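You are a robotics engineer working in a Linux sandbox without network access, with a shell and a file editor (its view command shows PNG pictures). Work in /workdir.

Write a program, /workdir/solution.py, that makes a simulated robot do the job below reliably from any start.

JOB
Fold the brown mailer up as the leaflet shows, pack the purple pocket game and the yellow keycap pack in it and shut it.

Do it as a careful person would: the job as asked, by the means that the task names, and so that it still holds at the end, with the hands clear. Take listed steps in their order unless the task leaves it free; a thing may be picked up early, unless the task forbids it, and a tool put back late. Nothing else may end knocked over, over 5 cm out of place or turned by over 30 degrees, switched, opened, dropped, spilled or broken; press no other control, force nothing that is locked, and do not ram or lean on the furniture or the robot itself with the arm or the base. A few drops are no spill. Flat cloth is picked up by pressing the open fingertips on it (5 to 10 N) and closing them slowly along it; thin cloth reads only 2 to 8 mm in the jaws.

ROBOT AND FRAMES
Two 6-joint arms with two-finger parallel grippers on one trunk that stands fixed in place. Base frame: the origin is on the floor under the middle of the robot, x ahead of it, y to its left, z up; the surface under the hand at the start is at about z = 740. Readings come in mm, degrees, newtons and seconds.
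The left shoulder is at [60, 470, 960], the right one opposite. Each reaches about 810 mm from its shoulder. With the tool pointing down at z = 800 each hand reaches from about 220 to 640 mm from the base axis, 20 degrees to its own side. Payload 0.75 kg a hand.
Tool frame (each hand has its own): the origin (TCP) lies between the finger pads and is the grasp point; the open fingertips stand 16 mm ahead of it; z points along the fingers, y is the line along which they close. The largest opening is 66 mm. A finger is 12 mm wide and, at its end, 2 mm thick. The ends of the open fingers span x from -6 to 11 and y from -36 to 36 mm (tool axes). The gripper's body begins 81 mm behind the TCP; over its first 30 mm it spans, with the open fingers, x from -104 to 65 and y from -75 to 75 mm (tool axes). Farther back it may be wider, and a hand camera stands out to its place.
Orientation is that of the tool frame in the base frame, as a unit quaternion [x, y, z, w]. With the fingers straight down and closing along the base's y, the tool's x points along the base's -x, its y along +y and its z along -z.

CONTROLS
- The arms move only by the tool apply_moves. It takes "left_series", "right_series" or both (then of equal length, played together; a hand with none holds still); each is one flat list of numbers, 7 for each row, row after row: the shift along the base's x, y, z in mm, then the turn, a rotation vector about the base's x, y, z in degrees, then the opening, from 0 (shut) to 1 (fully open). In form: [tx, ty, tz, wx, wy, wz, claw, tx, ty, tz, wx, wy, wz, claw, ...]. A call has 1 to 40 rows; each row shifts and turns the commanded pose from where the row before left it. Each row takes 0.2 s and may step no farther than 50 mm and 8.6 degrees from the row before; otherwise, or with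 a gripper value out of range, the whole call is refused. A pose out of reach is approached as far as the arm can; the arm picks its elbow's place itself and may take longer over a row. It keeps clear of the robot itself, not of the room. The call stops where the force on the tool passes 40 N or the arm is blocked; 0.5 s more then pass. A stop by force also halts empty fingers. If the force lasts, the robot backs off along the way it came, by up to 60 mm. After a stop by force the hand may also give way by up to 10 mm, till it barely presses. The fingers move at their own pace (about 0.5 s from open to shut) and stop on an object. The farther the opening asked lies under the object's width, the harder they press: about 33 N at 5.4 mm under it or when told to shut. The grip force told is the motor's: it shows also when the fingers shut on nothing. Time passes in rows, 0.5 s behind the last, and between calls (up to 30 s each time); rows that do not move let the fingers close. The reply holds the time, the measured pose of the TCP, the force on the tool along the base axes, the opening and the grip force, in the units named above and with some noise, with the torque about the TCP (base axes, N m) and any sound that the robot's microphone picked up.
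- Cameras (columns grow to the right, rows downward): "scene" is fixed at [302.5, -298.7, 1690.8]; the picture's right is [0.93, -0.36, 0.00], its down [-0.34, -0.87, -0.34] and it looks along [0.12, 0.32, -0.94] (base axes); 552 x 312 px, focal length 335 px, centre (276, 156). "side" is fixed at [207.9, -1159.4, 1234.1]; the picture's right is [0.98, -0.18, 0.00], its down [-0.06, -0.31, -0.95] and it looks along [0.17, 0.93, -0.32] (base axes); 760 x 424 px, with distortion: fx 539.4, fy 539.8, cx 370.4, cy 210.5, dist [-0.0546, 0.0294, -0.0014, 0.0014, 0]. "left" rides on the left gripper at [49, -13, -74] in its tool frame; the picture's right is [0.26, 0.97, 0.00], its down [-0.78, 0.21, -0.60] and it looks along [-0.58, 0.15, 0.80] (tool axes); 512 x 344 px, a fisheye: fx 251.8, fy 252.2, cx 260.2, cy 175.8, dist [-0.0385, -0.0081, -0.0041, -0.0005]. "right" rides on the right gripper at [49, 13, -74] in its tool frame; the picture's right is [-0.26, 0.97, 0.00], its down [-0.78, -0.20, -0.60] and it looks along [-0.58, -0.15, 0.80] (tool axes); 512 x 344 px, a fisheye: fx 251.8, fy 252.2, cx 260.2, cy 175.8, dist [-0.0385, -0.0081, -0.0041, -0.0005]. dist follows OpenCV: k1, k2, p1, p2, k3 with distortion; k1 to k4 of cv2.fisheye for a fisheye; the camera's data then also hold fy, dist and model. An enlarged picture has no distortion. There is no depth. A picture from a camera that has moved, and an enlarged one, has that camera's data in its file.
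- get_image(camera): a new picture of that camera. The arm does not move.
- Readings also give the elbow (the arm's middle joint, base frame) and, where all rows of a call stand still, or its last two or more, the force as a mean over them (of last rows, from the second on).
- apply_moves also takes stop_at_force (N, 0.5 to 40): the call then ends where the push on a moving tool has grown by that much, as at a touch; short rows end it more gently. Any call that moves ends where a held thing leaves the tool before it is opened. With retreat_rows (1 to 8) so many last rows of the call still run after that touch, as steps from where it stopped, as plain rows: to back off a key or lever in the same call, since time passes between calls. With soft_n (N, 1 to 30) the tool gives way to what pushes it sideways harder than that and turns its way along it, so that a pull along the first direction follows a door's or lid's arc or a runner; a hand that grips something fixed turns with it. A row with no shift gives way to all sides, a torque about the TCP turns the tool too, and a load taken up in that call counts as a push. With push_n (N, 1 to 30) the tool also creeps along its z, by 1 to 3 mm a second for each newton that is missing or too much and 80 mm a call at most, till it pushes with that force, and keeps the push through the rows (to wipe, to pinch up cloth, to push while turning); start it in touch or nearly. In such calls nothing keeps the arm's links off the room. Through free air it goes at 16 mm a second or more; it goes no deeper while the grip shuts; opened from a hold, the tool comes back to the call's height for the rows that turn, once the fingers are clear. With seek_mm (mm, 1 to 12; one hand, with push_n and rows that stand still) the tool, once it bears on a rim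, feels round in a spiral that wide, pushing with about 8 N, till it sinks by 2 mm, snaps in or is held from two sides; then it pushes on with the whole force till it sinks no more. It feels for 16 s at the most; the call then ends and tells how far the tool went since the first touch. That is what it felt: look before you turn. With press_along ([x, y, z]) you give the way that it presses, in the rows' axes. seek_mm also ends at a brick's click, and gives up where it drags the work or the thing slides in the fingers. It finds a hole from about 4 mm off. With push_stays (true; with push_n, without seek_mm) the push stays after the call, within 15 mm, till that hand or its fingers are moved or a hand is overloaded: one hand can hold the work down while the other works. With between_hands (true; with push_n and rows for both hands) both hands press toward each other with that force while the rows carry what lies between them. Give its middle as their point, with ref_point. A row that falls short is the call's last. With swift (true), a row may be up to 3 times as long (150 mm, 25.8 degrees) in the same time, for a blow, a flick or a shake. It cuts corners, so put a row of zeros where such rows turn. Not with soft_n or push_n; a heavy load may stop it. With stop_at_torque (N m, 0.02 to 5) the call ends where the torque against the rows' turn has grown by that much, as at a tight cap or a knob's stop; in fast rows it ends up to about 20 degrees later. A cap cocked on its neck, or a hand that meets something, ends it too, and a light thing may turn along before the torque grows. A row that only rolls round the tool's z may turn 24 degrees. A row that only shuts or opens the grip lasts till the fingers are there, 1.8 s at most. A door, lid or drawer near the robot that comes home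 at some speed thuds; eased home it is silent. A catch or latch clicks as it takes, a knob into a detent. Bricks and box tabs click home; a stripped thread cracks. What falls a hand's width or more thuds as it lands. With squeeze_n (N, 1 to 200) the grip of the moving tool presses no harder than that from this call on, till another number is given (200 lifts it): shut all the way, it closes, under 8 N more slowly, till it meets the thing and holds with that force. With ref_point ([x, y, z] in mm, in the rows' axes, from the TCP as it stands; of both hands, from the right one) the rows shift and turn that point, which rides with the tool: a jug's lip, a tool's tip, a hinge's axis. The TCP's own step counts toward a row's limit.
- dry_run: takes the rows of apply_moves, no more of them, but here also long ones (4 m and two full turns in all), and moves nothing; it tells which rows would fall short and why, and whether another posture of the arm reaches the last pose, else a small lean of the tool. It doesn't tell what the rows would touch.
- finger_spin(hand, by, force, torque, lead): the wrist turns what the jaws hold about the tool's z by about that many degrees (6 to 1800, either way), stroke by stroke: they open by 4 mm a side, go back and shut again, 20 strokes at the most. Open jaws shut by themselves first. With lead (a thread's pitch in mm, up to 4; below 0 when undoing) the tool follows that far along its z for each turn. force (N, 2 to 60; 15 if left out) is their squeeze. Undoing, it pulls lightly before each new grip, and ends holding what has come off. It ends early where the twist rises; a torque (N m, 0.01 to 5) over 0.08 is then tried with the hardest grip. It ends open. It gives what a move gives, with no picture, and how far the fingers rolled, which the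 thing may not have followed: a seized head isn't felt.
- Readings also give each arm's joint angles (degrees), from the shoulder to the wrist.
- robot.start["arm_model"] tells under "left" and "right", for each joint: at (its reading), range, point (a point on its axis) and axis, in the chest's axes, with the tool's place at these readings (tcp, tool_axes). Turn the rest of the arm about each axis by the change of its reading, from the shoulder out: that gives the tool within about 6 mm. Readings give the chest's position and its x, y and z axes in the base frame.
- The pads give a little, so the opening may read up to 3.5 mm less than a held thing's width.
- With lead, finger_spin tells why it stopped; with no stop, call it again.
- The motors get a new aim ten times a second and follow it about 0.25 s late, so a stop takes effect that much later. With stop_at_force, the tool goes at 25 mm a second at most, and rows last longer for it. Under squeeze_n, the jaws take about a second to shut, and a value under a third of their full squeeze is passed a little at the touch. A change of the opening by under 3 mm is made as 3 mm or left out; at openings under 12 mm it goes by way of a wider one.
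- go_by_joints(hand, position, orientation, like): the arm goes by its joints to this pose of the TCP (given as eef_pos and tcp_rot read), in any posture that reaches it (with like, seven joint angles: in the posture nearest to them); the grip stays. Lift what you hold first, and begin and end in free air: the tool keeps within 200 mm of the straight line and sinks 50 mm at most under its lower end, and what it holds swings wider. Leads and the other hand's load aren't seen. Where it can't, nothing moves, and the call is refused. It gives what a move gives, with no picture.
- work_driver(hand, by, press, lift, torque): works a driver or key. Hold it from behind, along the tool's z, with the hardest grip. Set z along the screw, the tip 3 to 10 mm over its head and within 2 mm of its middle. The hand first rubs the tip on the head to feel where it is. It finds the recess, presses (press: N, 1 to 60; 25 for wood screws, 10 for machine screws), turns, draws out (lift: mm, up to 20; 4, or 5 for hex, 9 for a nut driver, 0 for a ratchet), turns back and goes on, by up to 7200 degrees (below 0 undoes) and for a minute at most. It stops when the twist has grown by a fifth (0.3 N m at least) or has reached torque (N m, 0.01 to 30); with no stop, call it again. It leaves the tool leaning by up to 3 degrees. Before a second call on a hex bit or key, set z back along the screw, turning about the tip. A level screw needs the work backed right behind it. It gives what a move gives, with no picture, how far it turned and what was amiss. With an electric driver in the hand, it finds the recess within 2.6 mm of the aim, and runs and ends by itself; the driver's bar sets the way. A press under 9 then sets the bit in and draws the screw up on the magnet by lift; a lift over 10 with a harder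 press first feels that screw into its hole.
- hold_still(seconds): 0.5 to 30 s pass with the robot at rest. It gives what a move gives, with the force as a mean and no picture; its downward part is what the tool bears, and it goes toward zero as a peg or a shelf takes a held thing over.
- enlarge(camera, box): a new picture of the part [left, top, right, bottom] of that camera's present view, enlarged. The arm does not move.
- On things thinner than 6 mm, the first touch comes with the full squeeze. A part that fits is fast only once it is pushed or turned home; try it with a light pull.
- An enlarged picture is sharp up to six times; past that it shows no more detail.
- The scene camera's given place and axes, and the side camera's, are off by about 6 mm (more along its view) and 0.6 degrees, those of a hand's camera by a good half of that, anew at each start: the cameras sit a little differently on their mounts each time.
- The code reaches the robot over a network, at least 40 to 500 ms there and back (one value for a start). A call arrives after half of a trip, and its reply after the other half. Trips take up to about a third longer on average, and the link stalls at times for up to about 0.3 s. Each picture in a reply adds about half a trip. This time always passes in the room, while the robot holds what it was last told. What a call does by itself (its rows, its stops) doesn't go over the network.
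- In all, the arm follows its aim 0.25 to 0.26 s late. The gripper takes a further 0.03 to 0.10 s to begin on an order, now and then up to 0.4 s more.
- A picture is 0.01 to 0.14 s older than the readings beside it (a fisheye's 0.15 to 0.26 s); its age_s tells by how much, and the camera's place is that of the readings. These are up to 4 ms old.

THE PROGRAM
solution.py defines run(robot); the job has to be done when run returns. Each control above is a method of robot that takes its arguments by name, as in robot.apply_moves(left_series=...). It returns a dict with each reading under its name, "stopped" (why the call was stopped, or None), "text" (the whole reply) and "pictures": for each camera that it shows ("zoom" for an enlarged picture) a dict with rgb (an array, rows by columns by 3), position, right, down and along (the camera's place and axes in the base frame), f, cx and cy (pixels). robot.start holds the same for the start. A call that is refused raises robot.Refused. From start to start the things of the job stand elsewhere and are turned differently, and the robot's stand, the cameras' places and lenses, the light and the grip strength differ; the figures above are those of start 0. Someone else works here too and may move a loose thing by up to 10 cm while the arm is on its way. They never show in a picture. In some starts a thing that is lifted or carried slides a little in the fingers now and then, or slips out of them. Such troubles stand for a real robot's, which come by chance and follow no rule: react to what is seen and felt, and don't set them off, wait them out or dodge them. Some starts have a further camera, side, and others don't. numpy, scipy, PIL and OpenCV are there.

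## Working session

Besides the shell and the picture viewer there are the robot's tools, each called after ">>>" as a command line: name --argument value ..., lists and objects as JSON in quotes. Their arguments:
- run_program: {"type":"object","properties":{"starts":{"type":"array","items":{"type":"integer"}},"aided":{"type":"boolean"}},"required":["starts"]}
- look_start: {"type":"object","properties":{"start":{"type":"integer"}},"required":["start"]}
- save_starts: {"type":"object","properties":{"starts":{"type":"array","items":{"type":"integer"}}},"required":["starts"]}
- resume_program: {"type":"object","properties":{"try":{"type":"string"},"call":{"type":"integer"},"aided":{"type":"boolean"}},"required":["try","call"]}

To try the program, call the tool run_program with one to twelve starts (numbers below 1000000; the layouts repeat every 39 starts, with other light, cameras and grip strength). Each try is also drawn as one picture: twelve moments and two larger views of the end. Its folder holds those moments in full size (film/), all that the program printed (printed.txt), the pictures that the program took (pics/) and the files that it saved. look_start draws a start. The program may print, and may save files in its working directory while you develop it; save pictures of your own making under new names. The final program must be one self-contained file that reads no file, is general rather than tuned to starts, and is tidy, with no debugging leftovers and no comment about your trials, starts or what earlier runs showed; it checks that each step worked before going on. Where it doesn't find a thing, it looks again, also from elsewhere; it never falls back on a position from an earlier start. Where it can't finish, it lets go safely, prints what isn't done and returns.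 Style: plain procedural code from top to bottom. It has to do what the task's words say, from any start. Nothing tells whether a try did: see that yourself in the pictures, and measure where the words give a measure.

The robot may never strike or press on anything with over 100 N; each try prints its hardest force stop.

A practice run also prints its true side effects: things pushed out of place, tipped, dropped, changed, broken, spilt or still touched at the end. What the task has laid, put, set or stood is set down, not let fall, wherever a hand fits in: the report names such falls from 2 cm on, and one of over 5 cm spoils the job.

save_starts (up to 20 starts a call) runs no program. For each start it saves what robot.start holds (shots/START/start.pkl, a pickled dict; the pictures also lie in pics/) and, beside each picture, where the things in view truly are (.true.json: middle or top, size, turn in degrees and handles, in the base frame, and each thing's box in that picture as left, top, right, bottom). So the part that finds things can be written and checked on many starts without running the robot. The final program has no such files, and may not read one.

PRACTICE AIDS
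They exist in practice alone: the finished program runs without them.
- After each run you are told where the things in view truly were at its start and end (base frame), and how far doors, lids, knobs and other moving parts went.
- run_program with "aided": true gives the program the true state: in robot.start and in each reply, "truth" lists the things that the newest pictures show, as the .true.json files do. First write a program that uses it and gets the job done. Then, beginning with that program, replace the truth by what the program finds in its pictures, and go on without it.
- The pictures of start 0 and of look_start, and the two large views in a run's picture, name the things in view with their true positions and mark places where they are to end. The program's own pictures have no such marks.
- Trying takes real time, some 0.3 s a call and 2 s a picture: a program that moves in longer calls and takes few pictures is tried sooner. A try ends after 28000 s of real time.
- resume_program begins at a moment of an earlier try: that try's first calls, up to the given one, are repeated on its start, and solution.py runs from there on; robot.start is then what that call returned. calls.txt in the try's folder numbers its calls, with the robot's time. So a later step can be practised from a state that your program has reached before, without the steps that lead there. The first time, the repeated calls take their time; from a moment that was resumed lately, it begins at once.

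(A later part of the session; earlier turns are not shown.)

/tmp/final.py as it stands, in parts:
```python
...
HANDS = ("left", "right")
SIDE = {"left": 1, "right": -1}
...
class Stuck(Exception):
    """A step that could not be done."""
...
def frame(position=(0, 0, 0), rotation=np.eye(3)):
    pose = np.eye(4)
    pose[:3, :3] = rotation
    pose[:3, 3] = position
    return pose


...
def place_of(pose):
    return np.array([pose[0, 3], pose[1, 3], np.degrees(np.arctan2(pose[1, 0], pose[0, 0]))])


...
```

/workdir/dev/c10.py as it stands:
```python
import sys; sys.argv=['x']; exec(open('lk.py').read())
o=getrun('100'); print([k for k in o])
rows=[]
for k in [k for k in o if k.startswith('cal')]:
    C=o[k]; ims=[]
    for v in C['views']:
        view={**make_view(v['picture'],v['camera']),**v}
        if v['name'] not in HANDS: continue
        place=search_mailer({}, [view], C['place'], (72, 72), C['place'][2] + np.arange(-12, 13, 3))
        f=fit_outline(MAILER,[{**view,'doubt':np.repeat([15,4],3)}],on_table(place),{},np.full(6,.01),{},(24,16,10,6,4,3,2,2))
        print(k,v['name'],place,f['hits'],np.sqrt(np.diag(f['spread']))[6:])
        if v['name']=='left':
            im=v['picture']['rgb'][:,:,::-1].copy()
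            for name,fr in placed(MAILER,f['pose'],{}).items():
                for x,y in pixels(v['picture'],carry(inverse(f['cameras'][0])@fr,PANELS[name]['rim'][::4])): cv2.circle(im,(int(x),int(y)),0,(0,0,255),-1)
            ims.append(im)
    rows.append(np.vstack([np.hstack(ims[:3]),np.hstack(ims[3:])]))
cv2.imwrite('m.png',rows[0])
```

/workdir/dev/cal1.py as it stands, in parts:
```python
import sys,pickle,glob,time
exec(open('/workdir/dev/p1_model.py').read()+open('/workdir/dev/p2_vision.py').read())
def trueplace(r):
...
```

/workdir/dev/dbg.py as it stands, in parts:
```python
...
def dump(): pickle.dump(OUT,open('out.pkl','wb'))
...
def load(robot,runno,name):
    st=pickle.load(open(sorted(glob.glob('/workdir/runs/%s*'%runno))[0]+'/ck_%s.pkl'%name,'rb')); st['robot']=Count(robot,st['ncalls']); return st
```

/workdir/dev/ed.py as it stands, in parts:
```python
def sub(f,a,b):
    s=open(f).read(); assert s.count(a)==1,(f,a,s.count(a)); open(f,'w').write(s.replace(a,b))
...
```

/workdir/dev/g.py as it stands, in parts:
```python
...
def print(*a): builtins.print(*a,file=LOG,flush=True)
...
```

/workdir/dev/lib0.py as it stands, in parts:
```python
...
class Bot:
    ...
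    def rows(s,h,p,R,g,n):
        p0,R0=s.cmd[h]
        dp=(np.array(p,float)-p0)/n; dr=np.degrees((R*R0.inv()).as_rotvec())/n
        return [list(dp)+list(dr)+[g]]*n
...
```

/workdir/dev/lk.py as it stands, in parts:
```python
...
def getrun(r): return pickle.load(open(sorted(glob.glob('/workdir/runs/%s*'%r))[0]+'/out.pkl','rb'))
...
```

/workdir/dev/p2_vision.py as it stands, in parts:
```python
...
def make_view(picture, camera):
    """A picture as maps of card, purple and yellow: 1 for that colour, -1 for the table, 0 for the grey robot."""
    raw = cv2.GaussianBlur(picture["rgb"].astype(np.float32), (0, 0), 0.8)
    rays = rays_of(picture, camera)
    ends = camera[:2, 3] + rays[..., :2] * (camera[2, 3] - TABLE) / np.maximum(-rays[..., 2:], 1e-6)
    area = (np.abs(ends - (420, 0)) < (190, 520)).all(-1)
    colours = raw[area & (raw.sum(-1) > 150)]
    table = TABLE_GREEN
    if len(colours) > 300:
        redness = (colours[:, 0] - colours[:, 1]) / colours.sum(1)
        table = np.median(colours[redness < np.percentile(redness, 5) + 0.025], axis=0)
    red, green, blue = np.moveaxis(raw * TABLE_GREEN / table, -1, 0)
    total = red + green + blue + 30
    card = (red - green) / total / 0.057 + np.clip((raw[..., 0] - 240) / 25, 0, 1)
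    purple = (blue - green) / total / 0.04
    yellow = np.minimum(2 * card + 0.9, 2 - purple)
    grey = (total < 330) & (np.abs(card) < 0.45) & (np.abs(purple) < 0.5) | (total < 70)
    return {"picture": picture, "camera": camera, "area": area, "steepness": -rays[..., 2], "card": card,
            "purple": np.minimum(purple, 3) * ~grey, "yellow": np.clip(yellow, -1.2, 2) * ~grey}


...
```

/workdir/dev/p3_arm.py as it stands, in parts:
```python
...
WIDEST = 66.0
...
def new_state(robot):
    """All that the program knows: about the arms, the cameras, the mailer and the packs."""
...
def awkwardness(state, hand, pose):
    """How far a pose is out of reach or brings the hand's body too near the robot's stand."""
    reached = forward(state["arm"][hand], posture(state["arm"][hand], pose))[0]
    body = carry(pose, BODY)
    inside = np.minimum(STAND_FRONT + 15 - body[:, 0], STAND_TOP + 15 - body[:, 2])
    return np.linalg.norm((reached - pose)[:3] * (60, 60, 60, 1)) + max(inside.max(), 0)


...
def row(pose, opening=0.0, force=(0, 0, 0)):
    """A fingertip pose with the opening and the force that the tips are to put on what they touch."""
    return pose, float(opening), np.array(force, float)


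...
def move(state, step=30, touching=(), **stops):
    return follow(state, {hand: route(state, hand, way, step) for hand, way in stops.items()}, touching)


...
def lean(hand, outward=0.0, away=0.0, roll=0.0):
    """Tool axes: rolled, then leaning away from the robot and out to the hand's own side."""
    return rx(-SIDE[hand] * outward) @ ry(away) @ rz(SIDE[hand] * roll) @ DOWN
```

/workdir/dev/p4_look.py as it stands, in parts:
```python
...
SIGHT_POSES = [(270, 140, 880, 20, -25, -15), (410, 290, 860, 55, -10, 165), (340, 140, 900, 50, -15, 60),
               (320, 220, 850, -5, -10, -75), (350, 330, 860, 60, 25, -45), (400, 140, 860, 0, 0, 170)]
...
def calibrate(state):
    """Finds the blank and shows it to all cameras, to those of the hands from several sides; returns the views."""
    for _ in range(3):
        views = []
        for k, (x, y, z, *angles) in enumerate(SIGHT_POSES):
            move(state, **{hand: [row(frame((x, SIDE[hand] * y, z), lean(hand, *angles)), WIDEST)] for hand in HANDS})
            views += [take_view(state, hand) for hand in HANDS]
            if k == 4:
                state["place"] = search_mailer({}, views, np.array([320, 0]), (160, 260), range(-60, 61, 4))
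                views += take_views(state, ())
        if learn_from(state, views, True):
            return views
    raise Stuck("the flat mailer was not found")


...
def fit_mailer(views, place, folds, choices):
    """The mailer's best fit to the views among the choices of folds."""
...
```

View /workdir/dev/m.png

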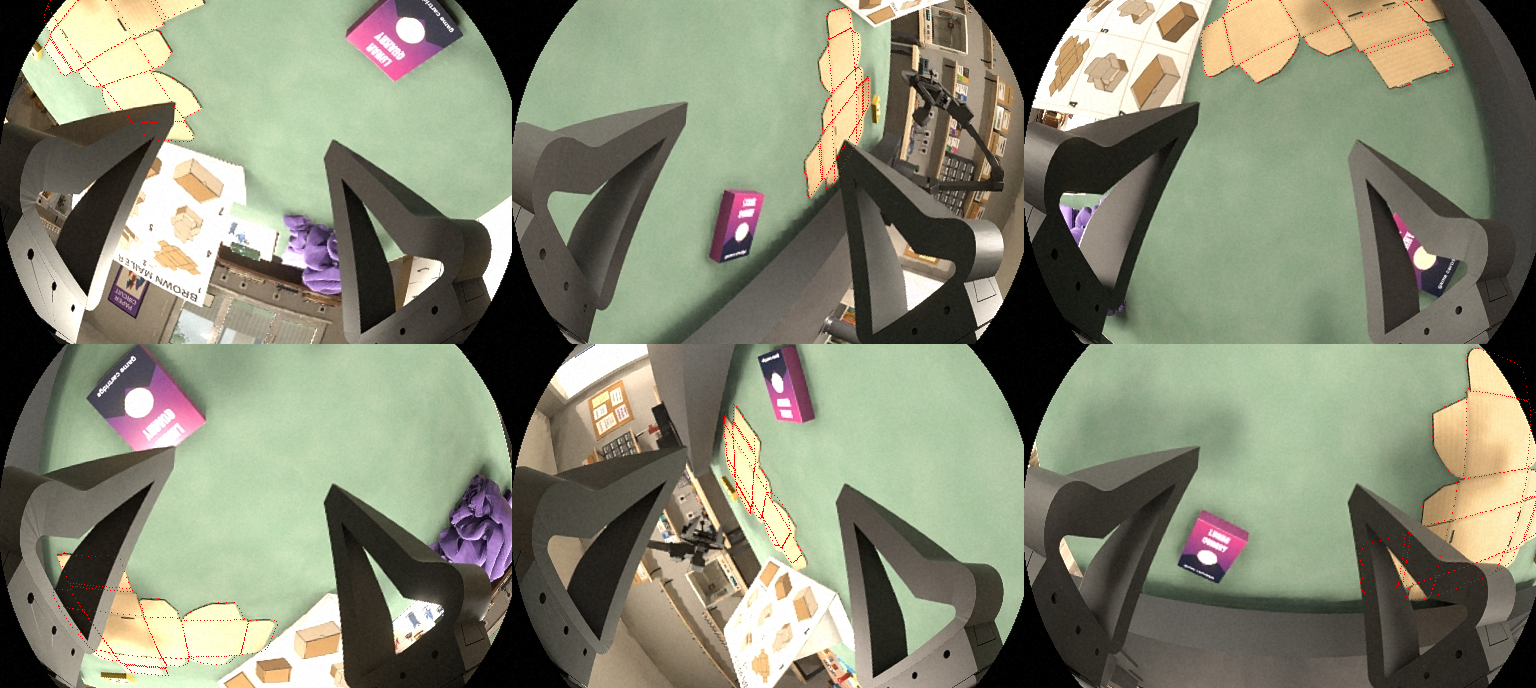

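```bash
cd /workdir/dev; cat > c11.py <<'EOF'
import sys; sys.argv=['x']; exec(open('lk.py').read())
o=getrun('100'); rows=[]
for k in ('cal20','cal40'):
    V=[v for v in o[k]['views'] if v['name']=='left']; ims=[]
    for i in (0,3,4):
        v=V[i]; view=make_view(v['picture'],v['camera'])
        rgb=v['picture']['rgb']; raw=cv2.GaussianBlur(rgb.astype(np.float32),(0,0),0.8)
        colours = raw[view['area'] & (raw.sum(-1) > 150)]; redness = (colours[:, 0] - colours[:, 1]) / colours.sum(1)
        print(k,i,'table',np.median(colours[redness < np.percentile(redness, 5) + 0.025], axis=0),np.percentile(redness,[1,3,5,10,30,50])*100,[ (rgb[y,x],round(float(view['card'][y,x]),2)) for x,y in {0:[(100,30),(140,80),(200,50),(50,70),(300,100)],3:[(130,270),(220,290),(200,250),(130,330)],4:[(250,150),(280,140),(230,170)]}[i]])
        ims.append(cv2.applyColorMap(np.uint8(np.clip(view['card']*64+128,0,255)),cv2.COLORMAP_JET))
    rows.append(np.hstack(ims))
cv2.imwrite('m.png',np.vstack(rows))
EOF
python3 c11.py
```

```text
cal20 0 table [179.4 202.6 166.9] [-5.  -4.8 -4.7 -4.6 -4.3 -4. ] [(array([255, 255, 201], dtype=uint8), 0.29), (array([255, 254, 207], dtype=uint8), 0.3), (array([182, 203, 168], dtype=uint8), -0.91), (array([221, 241, 202], dtype=uint8), -0.79), (array([188, 216, 178], dtype=uint8), -1.0)]
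cal20 3 table [184.  207.9 171. ] [-5.  -4.9 -4.8 -4.6 -4.3 -4.1] [(array([250, 208, 149], dtype=uint8), 1.27), (array([253, 255, 210], dtype=uint8), 0.24), (array([192, 211, 175], dtype=uint8), -0.8), (array([226, 232, 179], dtype=uint8), -0.36)]
cal20 4 table [178.7 202.3 167. ] [-5.  -4.9 -4.8 -4.7 -4.4 -4.1] [(array([254, 253, 202], dtype=uint8), 0.32), (array([183, 206, 170], dtype=uint8), -0.93), (array([196, 217, 180], dtype=uint8), -0.83)]
cal40 0 table [183.9 207.7 171. ] [-5.  -4.8 -4.8 -4.6 -4.3 -4. ] [(array([251, 253, 205], dtype=uint8), 0.18), (array([255, 255, 210], dtype=uint8), 0.3), (array([184, 208, 169], dtype=uint8), -0.95), (array([221, 245, 201], dtype=uint8), -0.85), (array([197, 225, 184], dtype=uint8), -1.0)]
cal40 3 table [160.3 181.3 148.9] [-5.1 -4.9 -4.8 -4.7 -4.4 -4.1] [(array([218, 179, 125], dtype=uint8), 0.92), (array([255, 237, 183], dtype=uint8), 0.65), (array([172, 192, 157], dtype=uint8), -0.87), (array([199, 202, 156], dtype=uint8), -0.3)]
cal40 4 table [164.  185.5 153. ] [-5.  -4.9 -4.8 -4.7 -4.4 -4.1] [(array([255, 243, 189], dtype=uint8), 0.56), (array([171, 188, 157], dtype=uint8), -0.84), (array([107, 107,  84], dtype=uint8), -0.26)]
```

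View /workdir/dev/m.png

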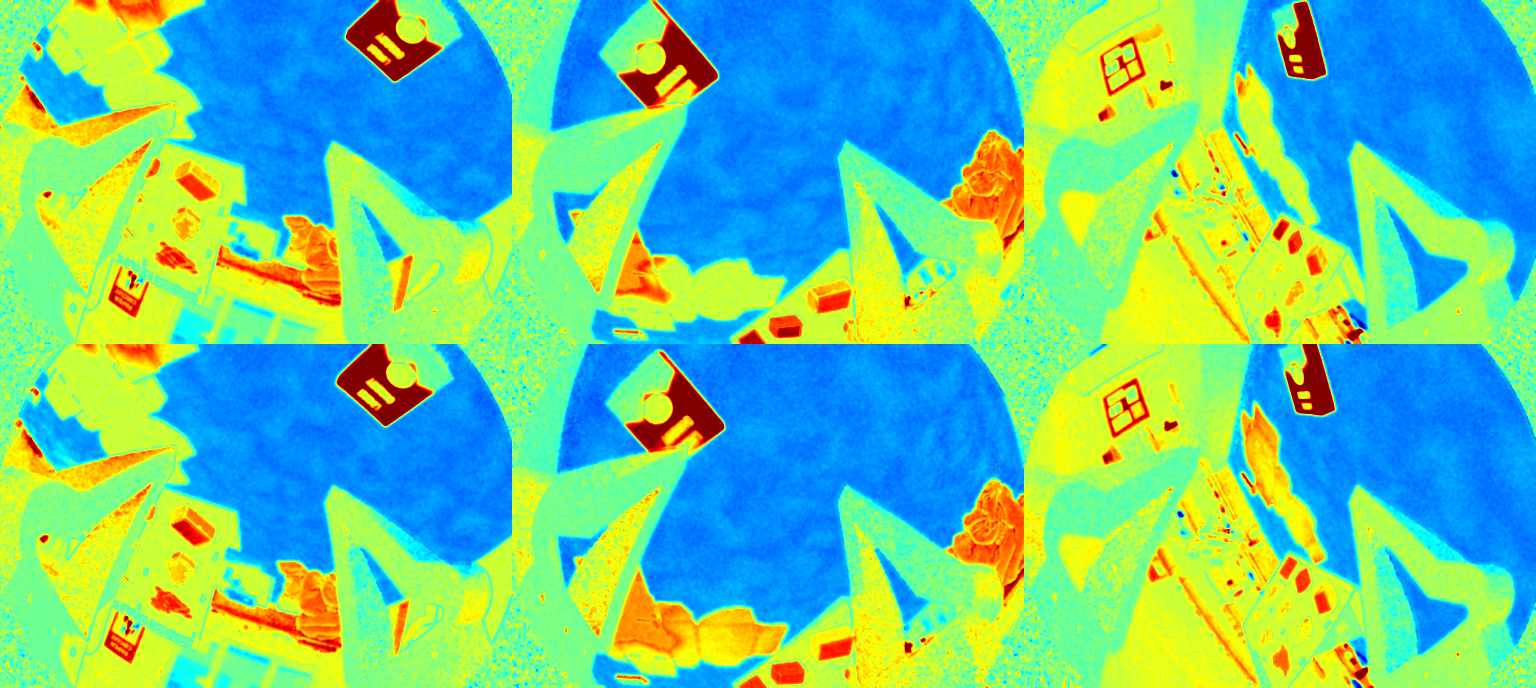

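```bash
cd /workdir/dev; cp p2_vision.py /tmp/p2_old.py; cp p4_look.py /tmp/p4_old.py; cat ed.py; python3 - <<'EOF'
s=open('p2_vision.py').read()
old='''    card = (red - green) / total / 0.057 + np.clip((raw[..., 0] - 240) / 25, 0, 1)
'''
new='''    washed_out = np.clip((raw - (235, 232, 235)) / (15, 20, -20), 0, 1).prod(-1).astype(np.float32)
    card = (red - green) / total / 0.057 + np.clip((raw[..., 0] - 240) / 25, 0, 1) + 0.6 * washed_out
'''
assert old in s; open('p2_vision.py','w').write(s.replace(old,new))
EOF
python3 c10.py; python3 c11.py >/dev/null; nproc; cat lk2.py
```

```text
def sub(f,a,b):
    s=open(f).read(); assert s.count(a)==1,(f,a,s.count(a)); open(f,'w').write(s.replace(a,b))
def between_(f,a,b,new):
    s=open(f).read(); i=s.index(a); j=s.index(b,i+1) if b else len(s); open(f,'w').write(s[:i]+new+s[j:])
['trace', 'cal20', 'cal40', 'pack1', 'pack2', 'pack3']
cal20 left [ 292. -168.   20.] 108 [3.1 3.7 1.8 0.4 0.4 0.3]
cal20 right [ 300. -172.   17.] 41 [4.9 5.2 1.9 0.8 0.8 0.7]
cal20 left [ 308. -180.   17.] 222 [1.5 3.  2.7 0.3 0.2 0.2]
cal20 right [ 272. -160.   20.] 233 [0.7 0.9 0.5 0.1 0.1 0.1]
cal20 left [ 308. -180.   20.] 142 [2.2 2.4 1.8 0.5 0.3 0.2]
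cal20 right [ 280. -156.   20.] 202 [1.2 1.9 0.5 0.3 0.2 0.1]
cal20 left [ 284. -168.   20.] 121 [2.7 1.9 1.9 0.2 0.3 0.3]
cal20 right [ 308. -176.   17.] 154 [1.4 1.2 0.4 0.2 0.3 0.1]
cal20 left [ 324. -240.   26.] 106 [7.5 9.8 9.5 0.8 0.6 0.4]
cal20 right [ 272. -188.   20.] 172 [2.  0.7 0.9 0.1 0.3 0.1]
cal20 left [ 284. -164.   17.] 87 [1.7 2.4 1.9 0.4 0.4 0.3]
cal20 right [ 296. -176.   17.] 113 [2.2 1.8 0.8 0.3 0.4 0.2]
cal40 left [ 304. -180.   20.] 102 [2.3 3.2 2.1 0.5 0.3 0.2]
cal40 right [ 300. -168.   17.] 100 [3.2 4.3 1.4 0.6 0.5 0.4]
cal40 left [ 296. -168.   17.] 223 [1.5 3.  2.7 0.3 0.2 0.2]
cal40 right [ 296. -168.   20.] 197 [1.1 1.1 0.5 0.2 0.2 0.1]
cal40 left [ 296. -168.   17.] 143 [2.2 2.5 1.8 0.5 0.3 0.2]
cal40 right [ 296. -168.   17.] 192 [1.4 1.8 0.5 0.3 0.3 0.1]
cal40 left [ 300. -176.   20.] 196 [1.9 1.3 1.8 0.2 0.2 0.2]
cal40 right [ 300. -168.   17.] 164 [1.3 1.1 0.4 0.2 0.2 0.1]
cal40 left [ 292. -156.   17.] 196 [2.1 4.7 2.6 0.5 0.2 0.2]
cal40 right [ 300. -164.   20.] 185 [1.7 0.6 0.7 0.1 0.2 0.1]
cal40 left [ 292. -168.   17.] 84 [2.3 3.3 1.9 0.5 0.4 0.3]
cal40 right [ 296. -172.   20.] 113 [2.2 1.8 0.8 0.3 0.4 0.2]
2
import time
exec(open('/workdir/dev/lk.py').read().split("if __name__")[0])
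def sh(n): return ''.join(w[0] for w in n.split()) if ' ' in n else n[:2].upper()
def redo(o,n,choices=None,verbose=True):
    L=getlook(o,n); P=o.get('look%d'%(n-1),L); place,folds=L.get('before',(P['place'],{**L['folds'],**{k:v for k,v in P['folds'].items() if any(k in c for c in L['choices'])}}))
    choices=choices or L['choices']; t=time.time(); f=fit_mailer(L['v'],place,folds,choices)
    names=list({k:0 for c in choices for k in c})
    print('L%d'%n,'true',' '.join('%s %d'%(sh(k),L['now'].get(k,-999)) for k in names),'| est',' '.join('%d'%f['folds'].get(k,0) for k in names),'d',place_of(f['pose'])-L['truth'],'h',f['hits'],'t%.1f'%(time.time()-t))
    return L,f
if __name__=='__main__' and sys.argv[0].endswith('lk2.py'):
    o=getrun(sys.argv[1])
    ns=[int(x) for x in sys.argv[2].split(',')] if len(sys.argv)>2 else [int(k[4:]) for k in o if k.startswith('look') and len(o[k]['choices'])>1]
    for n in ns: redo(o,n)
```

View /workdir/dev/m.png

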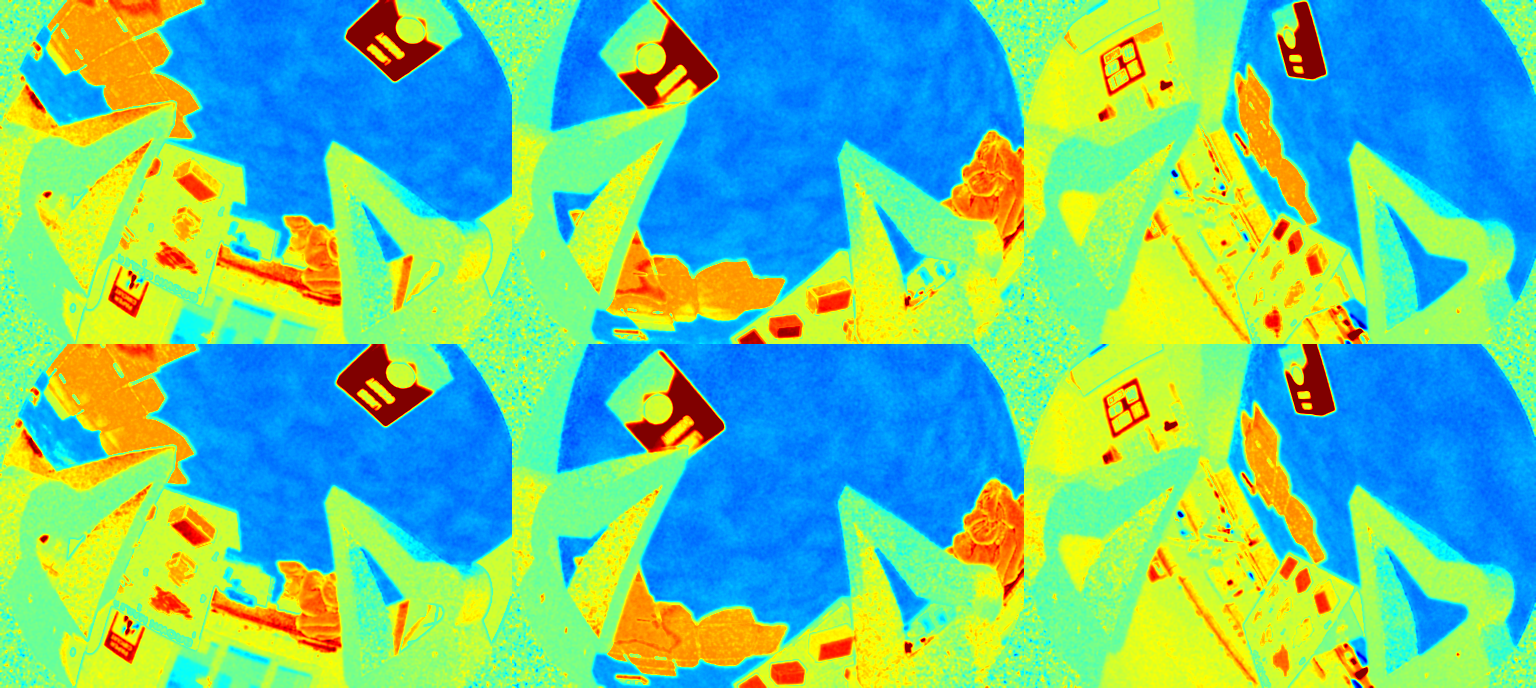

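```bash
cd /workdir/dev; python3 - <<'EOF'
exec(open('ed.py').read())
sub('p4_look.py','''    """Finds the blank and shows it to all cameras, to those of the hands from several sides; returns the views."""
    for _ in range(3):
        views = []
        for k, (x, y, z, *angles) in enumerate(SIGHT_POSES):
            move(state, **{hand: [row(frame((x, SIDE[hand] * y, z), lean(hand, *angles)), WIDEST)] for hand in HANDS})
''','''    """Finds the blank and shows it to all cameras, to those of the hands from several sides; returns the views."""
    toward = 0
    for higher in (0, 0, 30, 15):
        views = []
        for k, (x, y, z, *angles) in enumerate(SIGHT_POSES):
            move(state, **{hand: [row(frame((x, SIDE[hand] * y + toward, z + higher), lean(hand, *angles)), WIDEST)]
                           for hand in HANDS})
''')
sub('p4_look.py','''            return views
    raise Stuck("the flat''','''            return views
        toward = np.clip(state["place"][1], -70, 70)
    raise Stuck("the flat''')
EOF
cat > c12.py <<'EOF'
import sys; sys.argv=['x']; exec(open('lk2.py').read())
o=getrun('100')
class R: start=o['cal20']['start']
st=new_state(R)
for t in (0,-70,70):
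  for hi in (0,30):
    print(t,hi,[[round(awkwardness(st,h,frame((x,SIDE[h]*y+t,z+hi),lean(h,*a)))) for x,y,z,*a in SIGHT_POSES] for h in HANDS])
new=make_view; ns={**globals()}; exec(open('/tmp/p2_old.py').read(),ns); old=ns['make_view']
todo=[]
for d in sorted(glob.glob('/workdir/runs/0[7-9]*/out.pkl')):
    try: o=pickle.load(open(d,'rb'))
    except Exception: continue
    for k in o:
        if k.startswith('look') and 'before' in o[k] and o[k]['now']:
            n=sum(int((np.clip((v['picture']['rgb'][::2,::2]-np.array((235,232,235.)))/(15,20,-20),0,1).prod(-1)>.4).sum())*4 for v in o[k]['views'])
            todo.append((n,d,k))
todo.sort(reverse=True); print(len(todo),[t[0] for t in todo[:200:10]])
pickle.dump(todo,open('/tmp/todo.pkl','wb'))
EOF
time python3 c12.py
```

```text
0 0 [[0, 0, 0, 0, 0, 0], [0, 0, 0, 0, 0, 0]]
0 30 [[0, 0, 0, 0, 0, 0], [0, 0, 0, 0, 0, 0]]
-70 0 [[0, 0, 0, 0, 0, 0], [0, 0, 0, 0, 0, 0]]
-70 30 [[0, 0, 0, 0, 0, 0], [0, 0, 0, 0, 0, 0]]
70 0 [[0, 0, 0, 0, 0, 0], [0, 0, 0, 0, 0, 0]]
70 30 [[0, 0, 0, 0, 0, 0], [0, 0, 0, 0, 0, 0]]
2365 [23868, 5532, 4768, 4264, 3980, 3896, 3812, 3768, 3588, 3340, 3084, 2972, 2832, 2708, 2656, 2528, 2448, 2380, 2288, 2188]
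real	0m17.163s
user	0m9.324s
sys	0m1.939s
```

```bash
cd /workdir/dev; cat > c13.py <<'EOF'
import sys; part=int(sys.argv[1]); sys.argv=['x']; exec(open('lk2.py').read())
new=make_view; ns={**globals()}; exec(open('/tmp/p2_old.py').read(),ns); old=ns['make_view']
todo=pickle.load(open('/tmp/todo.pkl','rb'))[:200]; todo=sorted(todo[part::2],key=lambda t:t[1]); cur=None; res=[]
for n,d,k in todo:
    if d!=cur: o=pickle.load(open(d,'rb')); cur=d
    L=o[k]; out=[]
    for mv in (old,new):
        V=[{**mv(v['picture'],v['camera']),**v} for v in L['views']]
        f=fit_mailer(V,*L['before'],L['choices'])
        names=[x for x in f['choice'] if x in L['now']]
        out.append((np.linalg.norm((place_of(f['pose'])-L['truth'])[:2]-(4,0)),max([abs(f['folds'][x]-L['now'][x]) for x in names],default=0),f['hits'],L['choices'].index(f['choice'])))
    res.append(out)
    if out[0][3]!=out[1][3] or abs(out[0][0]-out[1][0])>1.5 or abs(out[0][1]-out[1][1])>4: print(d.split('/')[-2],k,n,np.array(out[0]),np.array(out[1]),flush=True)
print(np.array(res).mean(0).round(2).tolist())
EOF
(OMP_NUM_THREADS=1 timeout 560 python3 c13.py 0 > /tmp/r0.txt & OMP_NUM_THREADS=1 timeout 560 python3 c13.py 1 > /tmp/r1.txt; wait); cat /tmp/r0.txt /tmp/r1.txt
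```

```text
[[4.14, 0.24, 542.44, 0.01], [4.14, 0.24, 544.08, 0.01]]
[[4.69, 0.84, 542.22, 0.2], [4.7, 0.83, 543.66, 0.2]]
```

```bash
cd /workdir/dev; cat p[0-9]_*.py | grep -v "# DEV" > ../solution.py; python3 -m py_compile ../solution.py; awk 'length>120' ../solution.py; cp ../solution.py final_v3.py; diff final_v2.py final_v3.py
```

```text
226c226,227
<     card = (red - green) / total / 0.057 + np.clip((raw[..., 0] - 240) / 25, 0, 1)
---
>     washed_out = np.clip((raw - (235, 232, 235)) / (15, 20, -20), 0, 1).prod(-1).astype(np.float32)
>     card = (red - green) / total / 0.057 + np.clip((raw[..., 0] - 240) / 25, 0, 1) + 0.6 * washed_out
769c770,771
<     for _ in range(3):
---
>     toward = 0
>     for higher in (0, 0, 30, 15):
772c774,775
<             move(state, **{hand: [row(frame((x, SIDE[hand] * y, z), lean(hand, *angles)), WIDEST)] for hand in HANDS})
---
>             move(state, **{hand: [row(frame((x, SIDE[hand] * y + toward, z + higher), lean(hand, *angles)), WIDEST)]
>                            for hand in HANDS})
778a782
>         toward = np.clip(state["place"][1], -70, 70)
```

>>> run_program --starts '[618034,97502,183733,234047,354912,441145,537323,645200,741066,827300,974996]' --aided false

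```text
start 618034: the program ran to its end; ended at 970 s after 411 calls; force stops 0; side effects: none; picture: runs/101_start618034/film.png
truly, at the start (base frame, mm): brown mailer middle [292.0, -172.0, 741.0], turned -72.0 degrees; purple pocket game middle [256.0, 206.0, 748.0], turned -117.0 degrees; brown mailer inside top [296.0, -171.0, 743.0], turned -72.0 degrees; yellow keycap pack middle [287.0, -443.0, 748.0], turned 126.0 degrees; brown mailer left wall top middle [247.0, -35.0, 741.0], turned to 0.0 degrees (shut 90.0, open 0.0); brown mailer left inner wall middle [237.0, -6.0, 741.0], turned to 0.0 degrees (shut 90.0, open 0.0); brown mailer left back ear middle [335.0, -49.0, 741.0], turned to 0.0 degrees (shut 90.0, open 0.0); brown mailer left outer wall middle [257.0, -66.0, 741.0], turned to -0.0 degrees (shut 90.0, open 0.0); brown mailer left lid wing middle [416.0, -33.0, 741.0], turned to 0.0 degrees (shut 90.0, open 0.0); brown mailer left front ear middle [184.0, -100.0, 741.0], turned to -0.0 degrees (shut 90.0, open 0.0); brown mailer back wall middle [369.0, -146.0, 741.0], turned to -0.0 degrees (shut 90.0, open 0.0); brown mailer lid middle [445.0, -121.0, 741.0], turned to -0.0 degrees (shut 90.0, open 0.0); brown mailer front wall middle [216.0, -197.0, 741.0], turned to 0.0 degrees (shut 90.0, open 0.0); brown mailer tuck flap middle [516.0, -97.0, 741.0], turned to -0.0 degrees (shut 90.0, open 0.0); brown mailer right back ear middle [400.0, -244.0, 741.0], turned to 0.0 degrees (shut 90.0, open 0.0); brown mailer right outer wall middle [328.0, -278.0, 741.0], turned to -0.0 degrees (shut 90.0, open 0.0)
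truly, at the end (base frame, mm): brown mailer middle [388.0, 8.0, 741.0], turned -87.0 degrees; purple pocket game middle [393.0, 6.0, 751.0], turned -87.0 degrees; brown mailer inside top [392.0, 9.0, 743.0], turned -87.0 degrees; yellow keycap pack middle [393.0, 7.0, 768.0], turned -86.0 degrees; brown mailer left wall top middle [383.0, 88.0, 798.0], turned to 94.1 degrees (shut 90.0, open 0.0); brown mailer left outer wall middle [383.0, 92.0, 770.0], turned to 89.5 degrees (shut 90.0, open 0.0); brown mailer left front ear middle [354.0, 87.0, 769.0], turned to 89.5 degrees (shut 90.0, open 0.0); brown mailer right wall top middle [393.0, -72.0, 798.0], turned to 93.4 degrees (shut 90.0, open 0.0); brown mailer left inner wall middle [384.0, 85.0, 770.0], turned to 85.2 degrees (shut 90.0, open 0.0); brown mailer left lid wing middle [385.0, 79.0, 776.0], turned to 94.8 degrees (shut 90.0, open 0.0); brown mailer left back ear middle [412.0, 90.0, 768.0], turned to 89.5 degrees (shut 90.0, open 0.0); brown mailer right front ear middle [363.0, -73.0, 769.0], turned to 89.4 degrees (shut 90.0, open 0.0); brown mailer right outer wall middle [393.0, -75.0, 770.0], turned to 89.5 degrees (shut 90.0, open 0.0); brown mailer right inner wall middle [393.0, -68.0, 770.0], turned to 85.9 degrees (shut 90.0, open 0.0); brown mailer right lid wing middle [394.0, -64.0, 775.0], turned to 89.1 degrees (shut 90.0, open 0.0); brown mailer right back ear middle [422.0, -70.0, 768.0], turned to 89.5 degrees (shut 90.0, open 0.0)
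truly, parts that move: brown mailer left wall top turns from 90 (shut) to 0 (open) degrees: 0 at the start, 0 to 99.3 on the way, 94.1 at the end; brown mailer left inner wall turns from 90 (shut) to 0 (open) degrees: 0 at the start, 0 to 108.2 on the way, 85.2 at the end; brown mailer left back ear turns from 90 (shut) to 0 (open) degrees: 0 at the start, -40.3 to 159.5 on the way, 89.5 at the end; brown mailer left outer wall turns from 90 (shut) to 0 (open) degrees: -0 at the start, -0.2 to 90.4 on the way, 89.5 at the end; brown mailer left lid wing turns from 90 (shut) to 0 (open) degrees: 0 at the start, -5.7 to 162.3 on the way, 94.8 at the end; brown mailer left front ear turns from 90 (shut) to 0 (open) degrees: -0 at the start, -30.2 to 161 on the way, 89.5 at the end; brown mailer back wall turns from 90 (shut) to 0 (open) degrees: -0 at the start, -0.1 to 152 on the way, 91.1 at the end; brown mailer lid turns from 90 (shut) to 0 (open) degrees: -0 at the start, -2.9 to 91.5 on the way, 91.5 at the end

start 97502: the program ran to its end; ended at 971 s after 412 calls; force stops 0; side effects: none; picture: runs/101_start97502/film.png
truly, at the start (base frame, mm): brown mailer middle [294.0, -53.0, 741.0], turned -108.0 degrees; purple pocket game middle [380.0, 218.0, 748.0], turned -155.0 degrees; brown mailer inside top [298.0, -55.0, 743.0], turned -108.0 degrees; yellow keycap pack middle [347.0, -359.0, 748.0], turned -169.0 degrees; brown mailer left front ear middle [251.0, 70.0, 741.0], turned to -0.0 degrees (shut 90.0, open 0.0); brown mailer left outer wall middle [330.0, 53.0, 741.0], turned to -0.0 degrees (shut 90.0, open 0.0); brown mailer left wall top middle [340.0, 83.0, 741.0], turned to 0.0 degrees (shut 90.0, open 0.0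); brown mailer right back ear middle [337.0, -176.0, 741.0], turned to 0.0 degrees (shut 90.0, open 0.0); brown mailer left inner wall middle [350.0, 113.0, 741.0], turned to 0.0 degrees (shut 90.0, open 0.0); brown mailer right outer wall middle [259.0, -159.0, 741.0], turned to -0.0 degrees (shut 90.0, open 0.0); brown mailer right wall top middle [248.0, -190.0, 741.0], turned to 0.0 degrees (shut 90.0, open 0.0); brown mailer front wall middle [218.0, -28.0, 741.0], turned to 0.0 degrees (shut 90.0, open 0.0); brown mailer right inner wall middle [239.0, -219.0, 741.0], turned to 0.0 degrees (shut 90.0, open 0.0); brown mailer back wall middle [371.0, -79.0, 741.0], turned to -0.0 degrees (shut 90.0, open 0.0); brown mailer right lid wing middle [417.0, -192.0, 741.0], turned to 0.0 degrees (shut 90.0, open 0.0); brown mailer left back ear middle [402.0, 19.0, 741.0], turned to 0.0 degrees (shut 90.0, open 0.0)
truly, at the end (base frame, mm): brown mailer middle [390.0, 4.0, 741.0], turned -91.0 degrees; purple pocket game middle [393.0, 5.0, 751.0], turned -91.0 degrees; brown mailer inside top [394.0, 4.0, 743.0], turned -91.0 degrees; yellow keycap pack middle [395.0, 4.0, 768.0], turned 89.0 degrees; brown mailer right wall top middle [389.0, -76.0, 798.0], turned to 94.2 degrees (shut 90.0, open 0.0); brown mailer left wall top middle [391.0, 85.0, 798.0], turned to 93.7 degrees (shut 90.0, open 0.0); brown mailer right front ear middle [359.0, -75.0, 769.0], turned to 89.4 degrees (shut 90.0, open 0.0); brown mailer left front ear middle [361.0, 85.0, 769.0], turned to 89.4 degrees (shut 90.0, open 0.0); brown mailer right outer wall middle [389.0, -79.0, 770.0], turned to 89.5 degrees (shut 90.0, open 0.0); brown mailer left outer wall middle [391.0, 88.0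, 770.0], turned to 89.5 degrees (shut 90.0, open 0.0); brown mailer right inner wall middle [389.0, -72.0, 770.0], turned to 85.0 degrees (shut 90.0, open 0.0); brown mailer left inner wall middle [391.0, 81.0, 770.0], turned to 85.6 degrees (shut 90.0, open 0.0); brown mailer right lid wing middle [390.0, -66.0, 775.0], turned to 93.5 degrees (shut 90.0, open 0.0); brown mailer left lid wing middle [392.0, 75.0, 776.0], turned to 93.0 degrees (shut 90.0, open 0.0); brown mailer right back ear middle [418.0, -76.0, 768.0], turned to 89.5 degrees (shut 90.0, open 0.0); brown mailer left back ear middle [420.0, 84.0, 768.0], turned to 89.5 degrees (shut 90.0, open 0.0)
truly, parts that move: brown mailer left front ear turns from 90 (shut) to 0 (open) degrees: -0 at the start, -30.5 to 161.6 on the way, 89.4 at the end; brown mailer left outer wall turns from 90 (shut) to 0 (open) degrees: -0 at the start, -0.3 to 90.6 on the way, 89.5 at the end; brown mailer left wall top turns from 90 (shut) to 0 (open) degrees: 0 at the start, -0.5 to 98.8 on the way, 93.7 at the end; brown mailer right back ear turns from 90 (shut) to 0 (open) degrees: 0 at the start, -38.3 to 156.2 on the way, 89.5 at the end; brown mailer left inner wall turns from 90 (shut) to 0 (open) degrees: 0 at the start, 0 to 109.4 on the way, 85.6 at the end; brown mailer right outer wall turns from 90 (shut) to 0 (open) degrees: -0 at the start, -0.2 to 90.5 on the way, 89.5 at the end; brown mailer right wall top turns from 90 (shut) to 0 (open) degrees: 0 at the start, -0.3 to 99.1 on the way, 94.2 at the end; brown mailer front wall turns from 90 (shut) to 0 (open) degrees: 0 at the start, 0 to 149.4 on the way, 89.3 at the end

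start 183733: the program ran to its end; ended at 1116 s after 427 calls; force stops 0; side effects: none; picture: runs/101_start183733/film.png
truly, at the start (base frame, mm): brown mailer middle [355.0, 71.0, 741.0], turned -109.0 degrees; purple pocket game middle [425.0, 307.0, 748.0], turned -105.0 degrees; brown mailer inside top [359.0, 69.0, 743.0], turned -109.0 degrees; yellow keycap pack middle [420.0, -333.0, 748.0], turned -62.0 degrees; brown mailer right inner wall middle [300.0, -95.0, 741.0], turned to 0.0 degrees (shut 90.0, open 0.0); brown mailer right wall top middle [310.0, -66.0, 741.0], turned to 0.0 degrees (shut 90.0, open 0.0); brown mailer left inner wall middle [411.0, 237.0, 741.0], turned to 0.0 degrees (shut 90.0, open 0.0); brown mailer right outer wall middle [320.0, -35.0, 741.0], turned to -0.0 degrees (shut 90.0, open 0.0); brown mailer right back ear middle [398.0, -52.0, 741.0], turned to 0.0 degrees (shut 90.0, open 0.0); brown mailer left wall top middle [401.0, 207.0, 741.0], turned to 0.0 degrees (shut 90.0, open 0.0); brown mailer left outer wall middle [391.0, 177.0, 741.0], turned to -0.0 degrees (shut 90.0, open 0.0); brown mailer right front ear middle [247.0, -1.0, 741.0], turned to -0.0 degrees (shut 90.0, open 0.0); brown mailer left back ear middle [464.0, 143.0, 741.0], turned to 0.0 degrees (shut 90.0, open 0.0); brown mailer right lid wing middle [479.0, -68.0, 741.0], turned to 0.0 degrees (shut 90.0, open 0.0); brown mailer left front ear middle [313.0, 194.0, 741.0], turned to -0.0 degrees (shut 90.0, open 0.0); brown mailer back wall middle [432.0, 45.0, 741.0], turned to -0.0 degrees (shut 90.0, open 0.0)
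truly, at the end (base frame, mm): brown mailer middle [383.0, -3.0, 741.0], turned -91.0 degrees; purple pocket game middle [386.0, -4.0, 751.0], turned -92.0 degrees; brown mailer inside top [387.0, -3.0, 743.0], turned -91.0 degrees; yellow keycap pack middle [388.0, -4.0, 768.0], turned -91.0 degrees; brown mailer right wall top middle [381.0, -84.0, 798.0], turned to 94.2 degrees (shut 90.0, open 0.0); brown mailer left wall top middle [384.0, 77.0, 798.0], turned to 93.5 degrees (shut 90.0, open 0.0); brown mailer right front ear middle [351.0, -83.0, 769.0], turned to 89.5 degrees (shut 90.0, open 0.0); brown mailer right outer wall middle [381.0, -87.0, 770.0], turned to 89.5 degrees (shut 90.0, open 0.0); brown mailer left front ear middle [354.0, 77.0, 769.0], turned to 89.4 degrees (shut 90.0, open 0.0); brown mailer left outer wall middle [384.0, 80.0, 770.0], turned to 89.5 degrees (shut 90.0, open 0.0); brown mailer right inner wall middle [381.0, -80.0, 770.0], turned to 85.1 degrees (shut 90.0, open 0.0); brown mailer right lid wing middle [382.0, -74.0, 776.0], turned to 94.6 degrees (shut 90.0, open 0.0); brown mailer left inner wall middle [384.0, 73.0, 770.0], turned to 85.8 degrees (shut 90.0, open 0.0); brown mailer left lid wing middle [385.0, 67.0, 776.0], turned to 93.2 degrees (shut 90.0, open 0.0); brown mailer right back ear middle [410.0, -84.0, 768.0], turned to 89.5 degrees (shut 90.0, open 0.0); brown mailer left back ear middle [413.0, 76.0, 768.0], turned to 89.5 degrees (shut 90.0, open 0.0)
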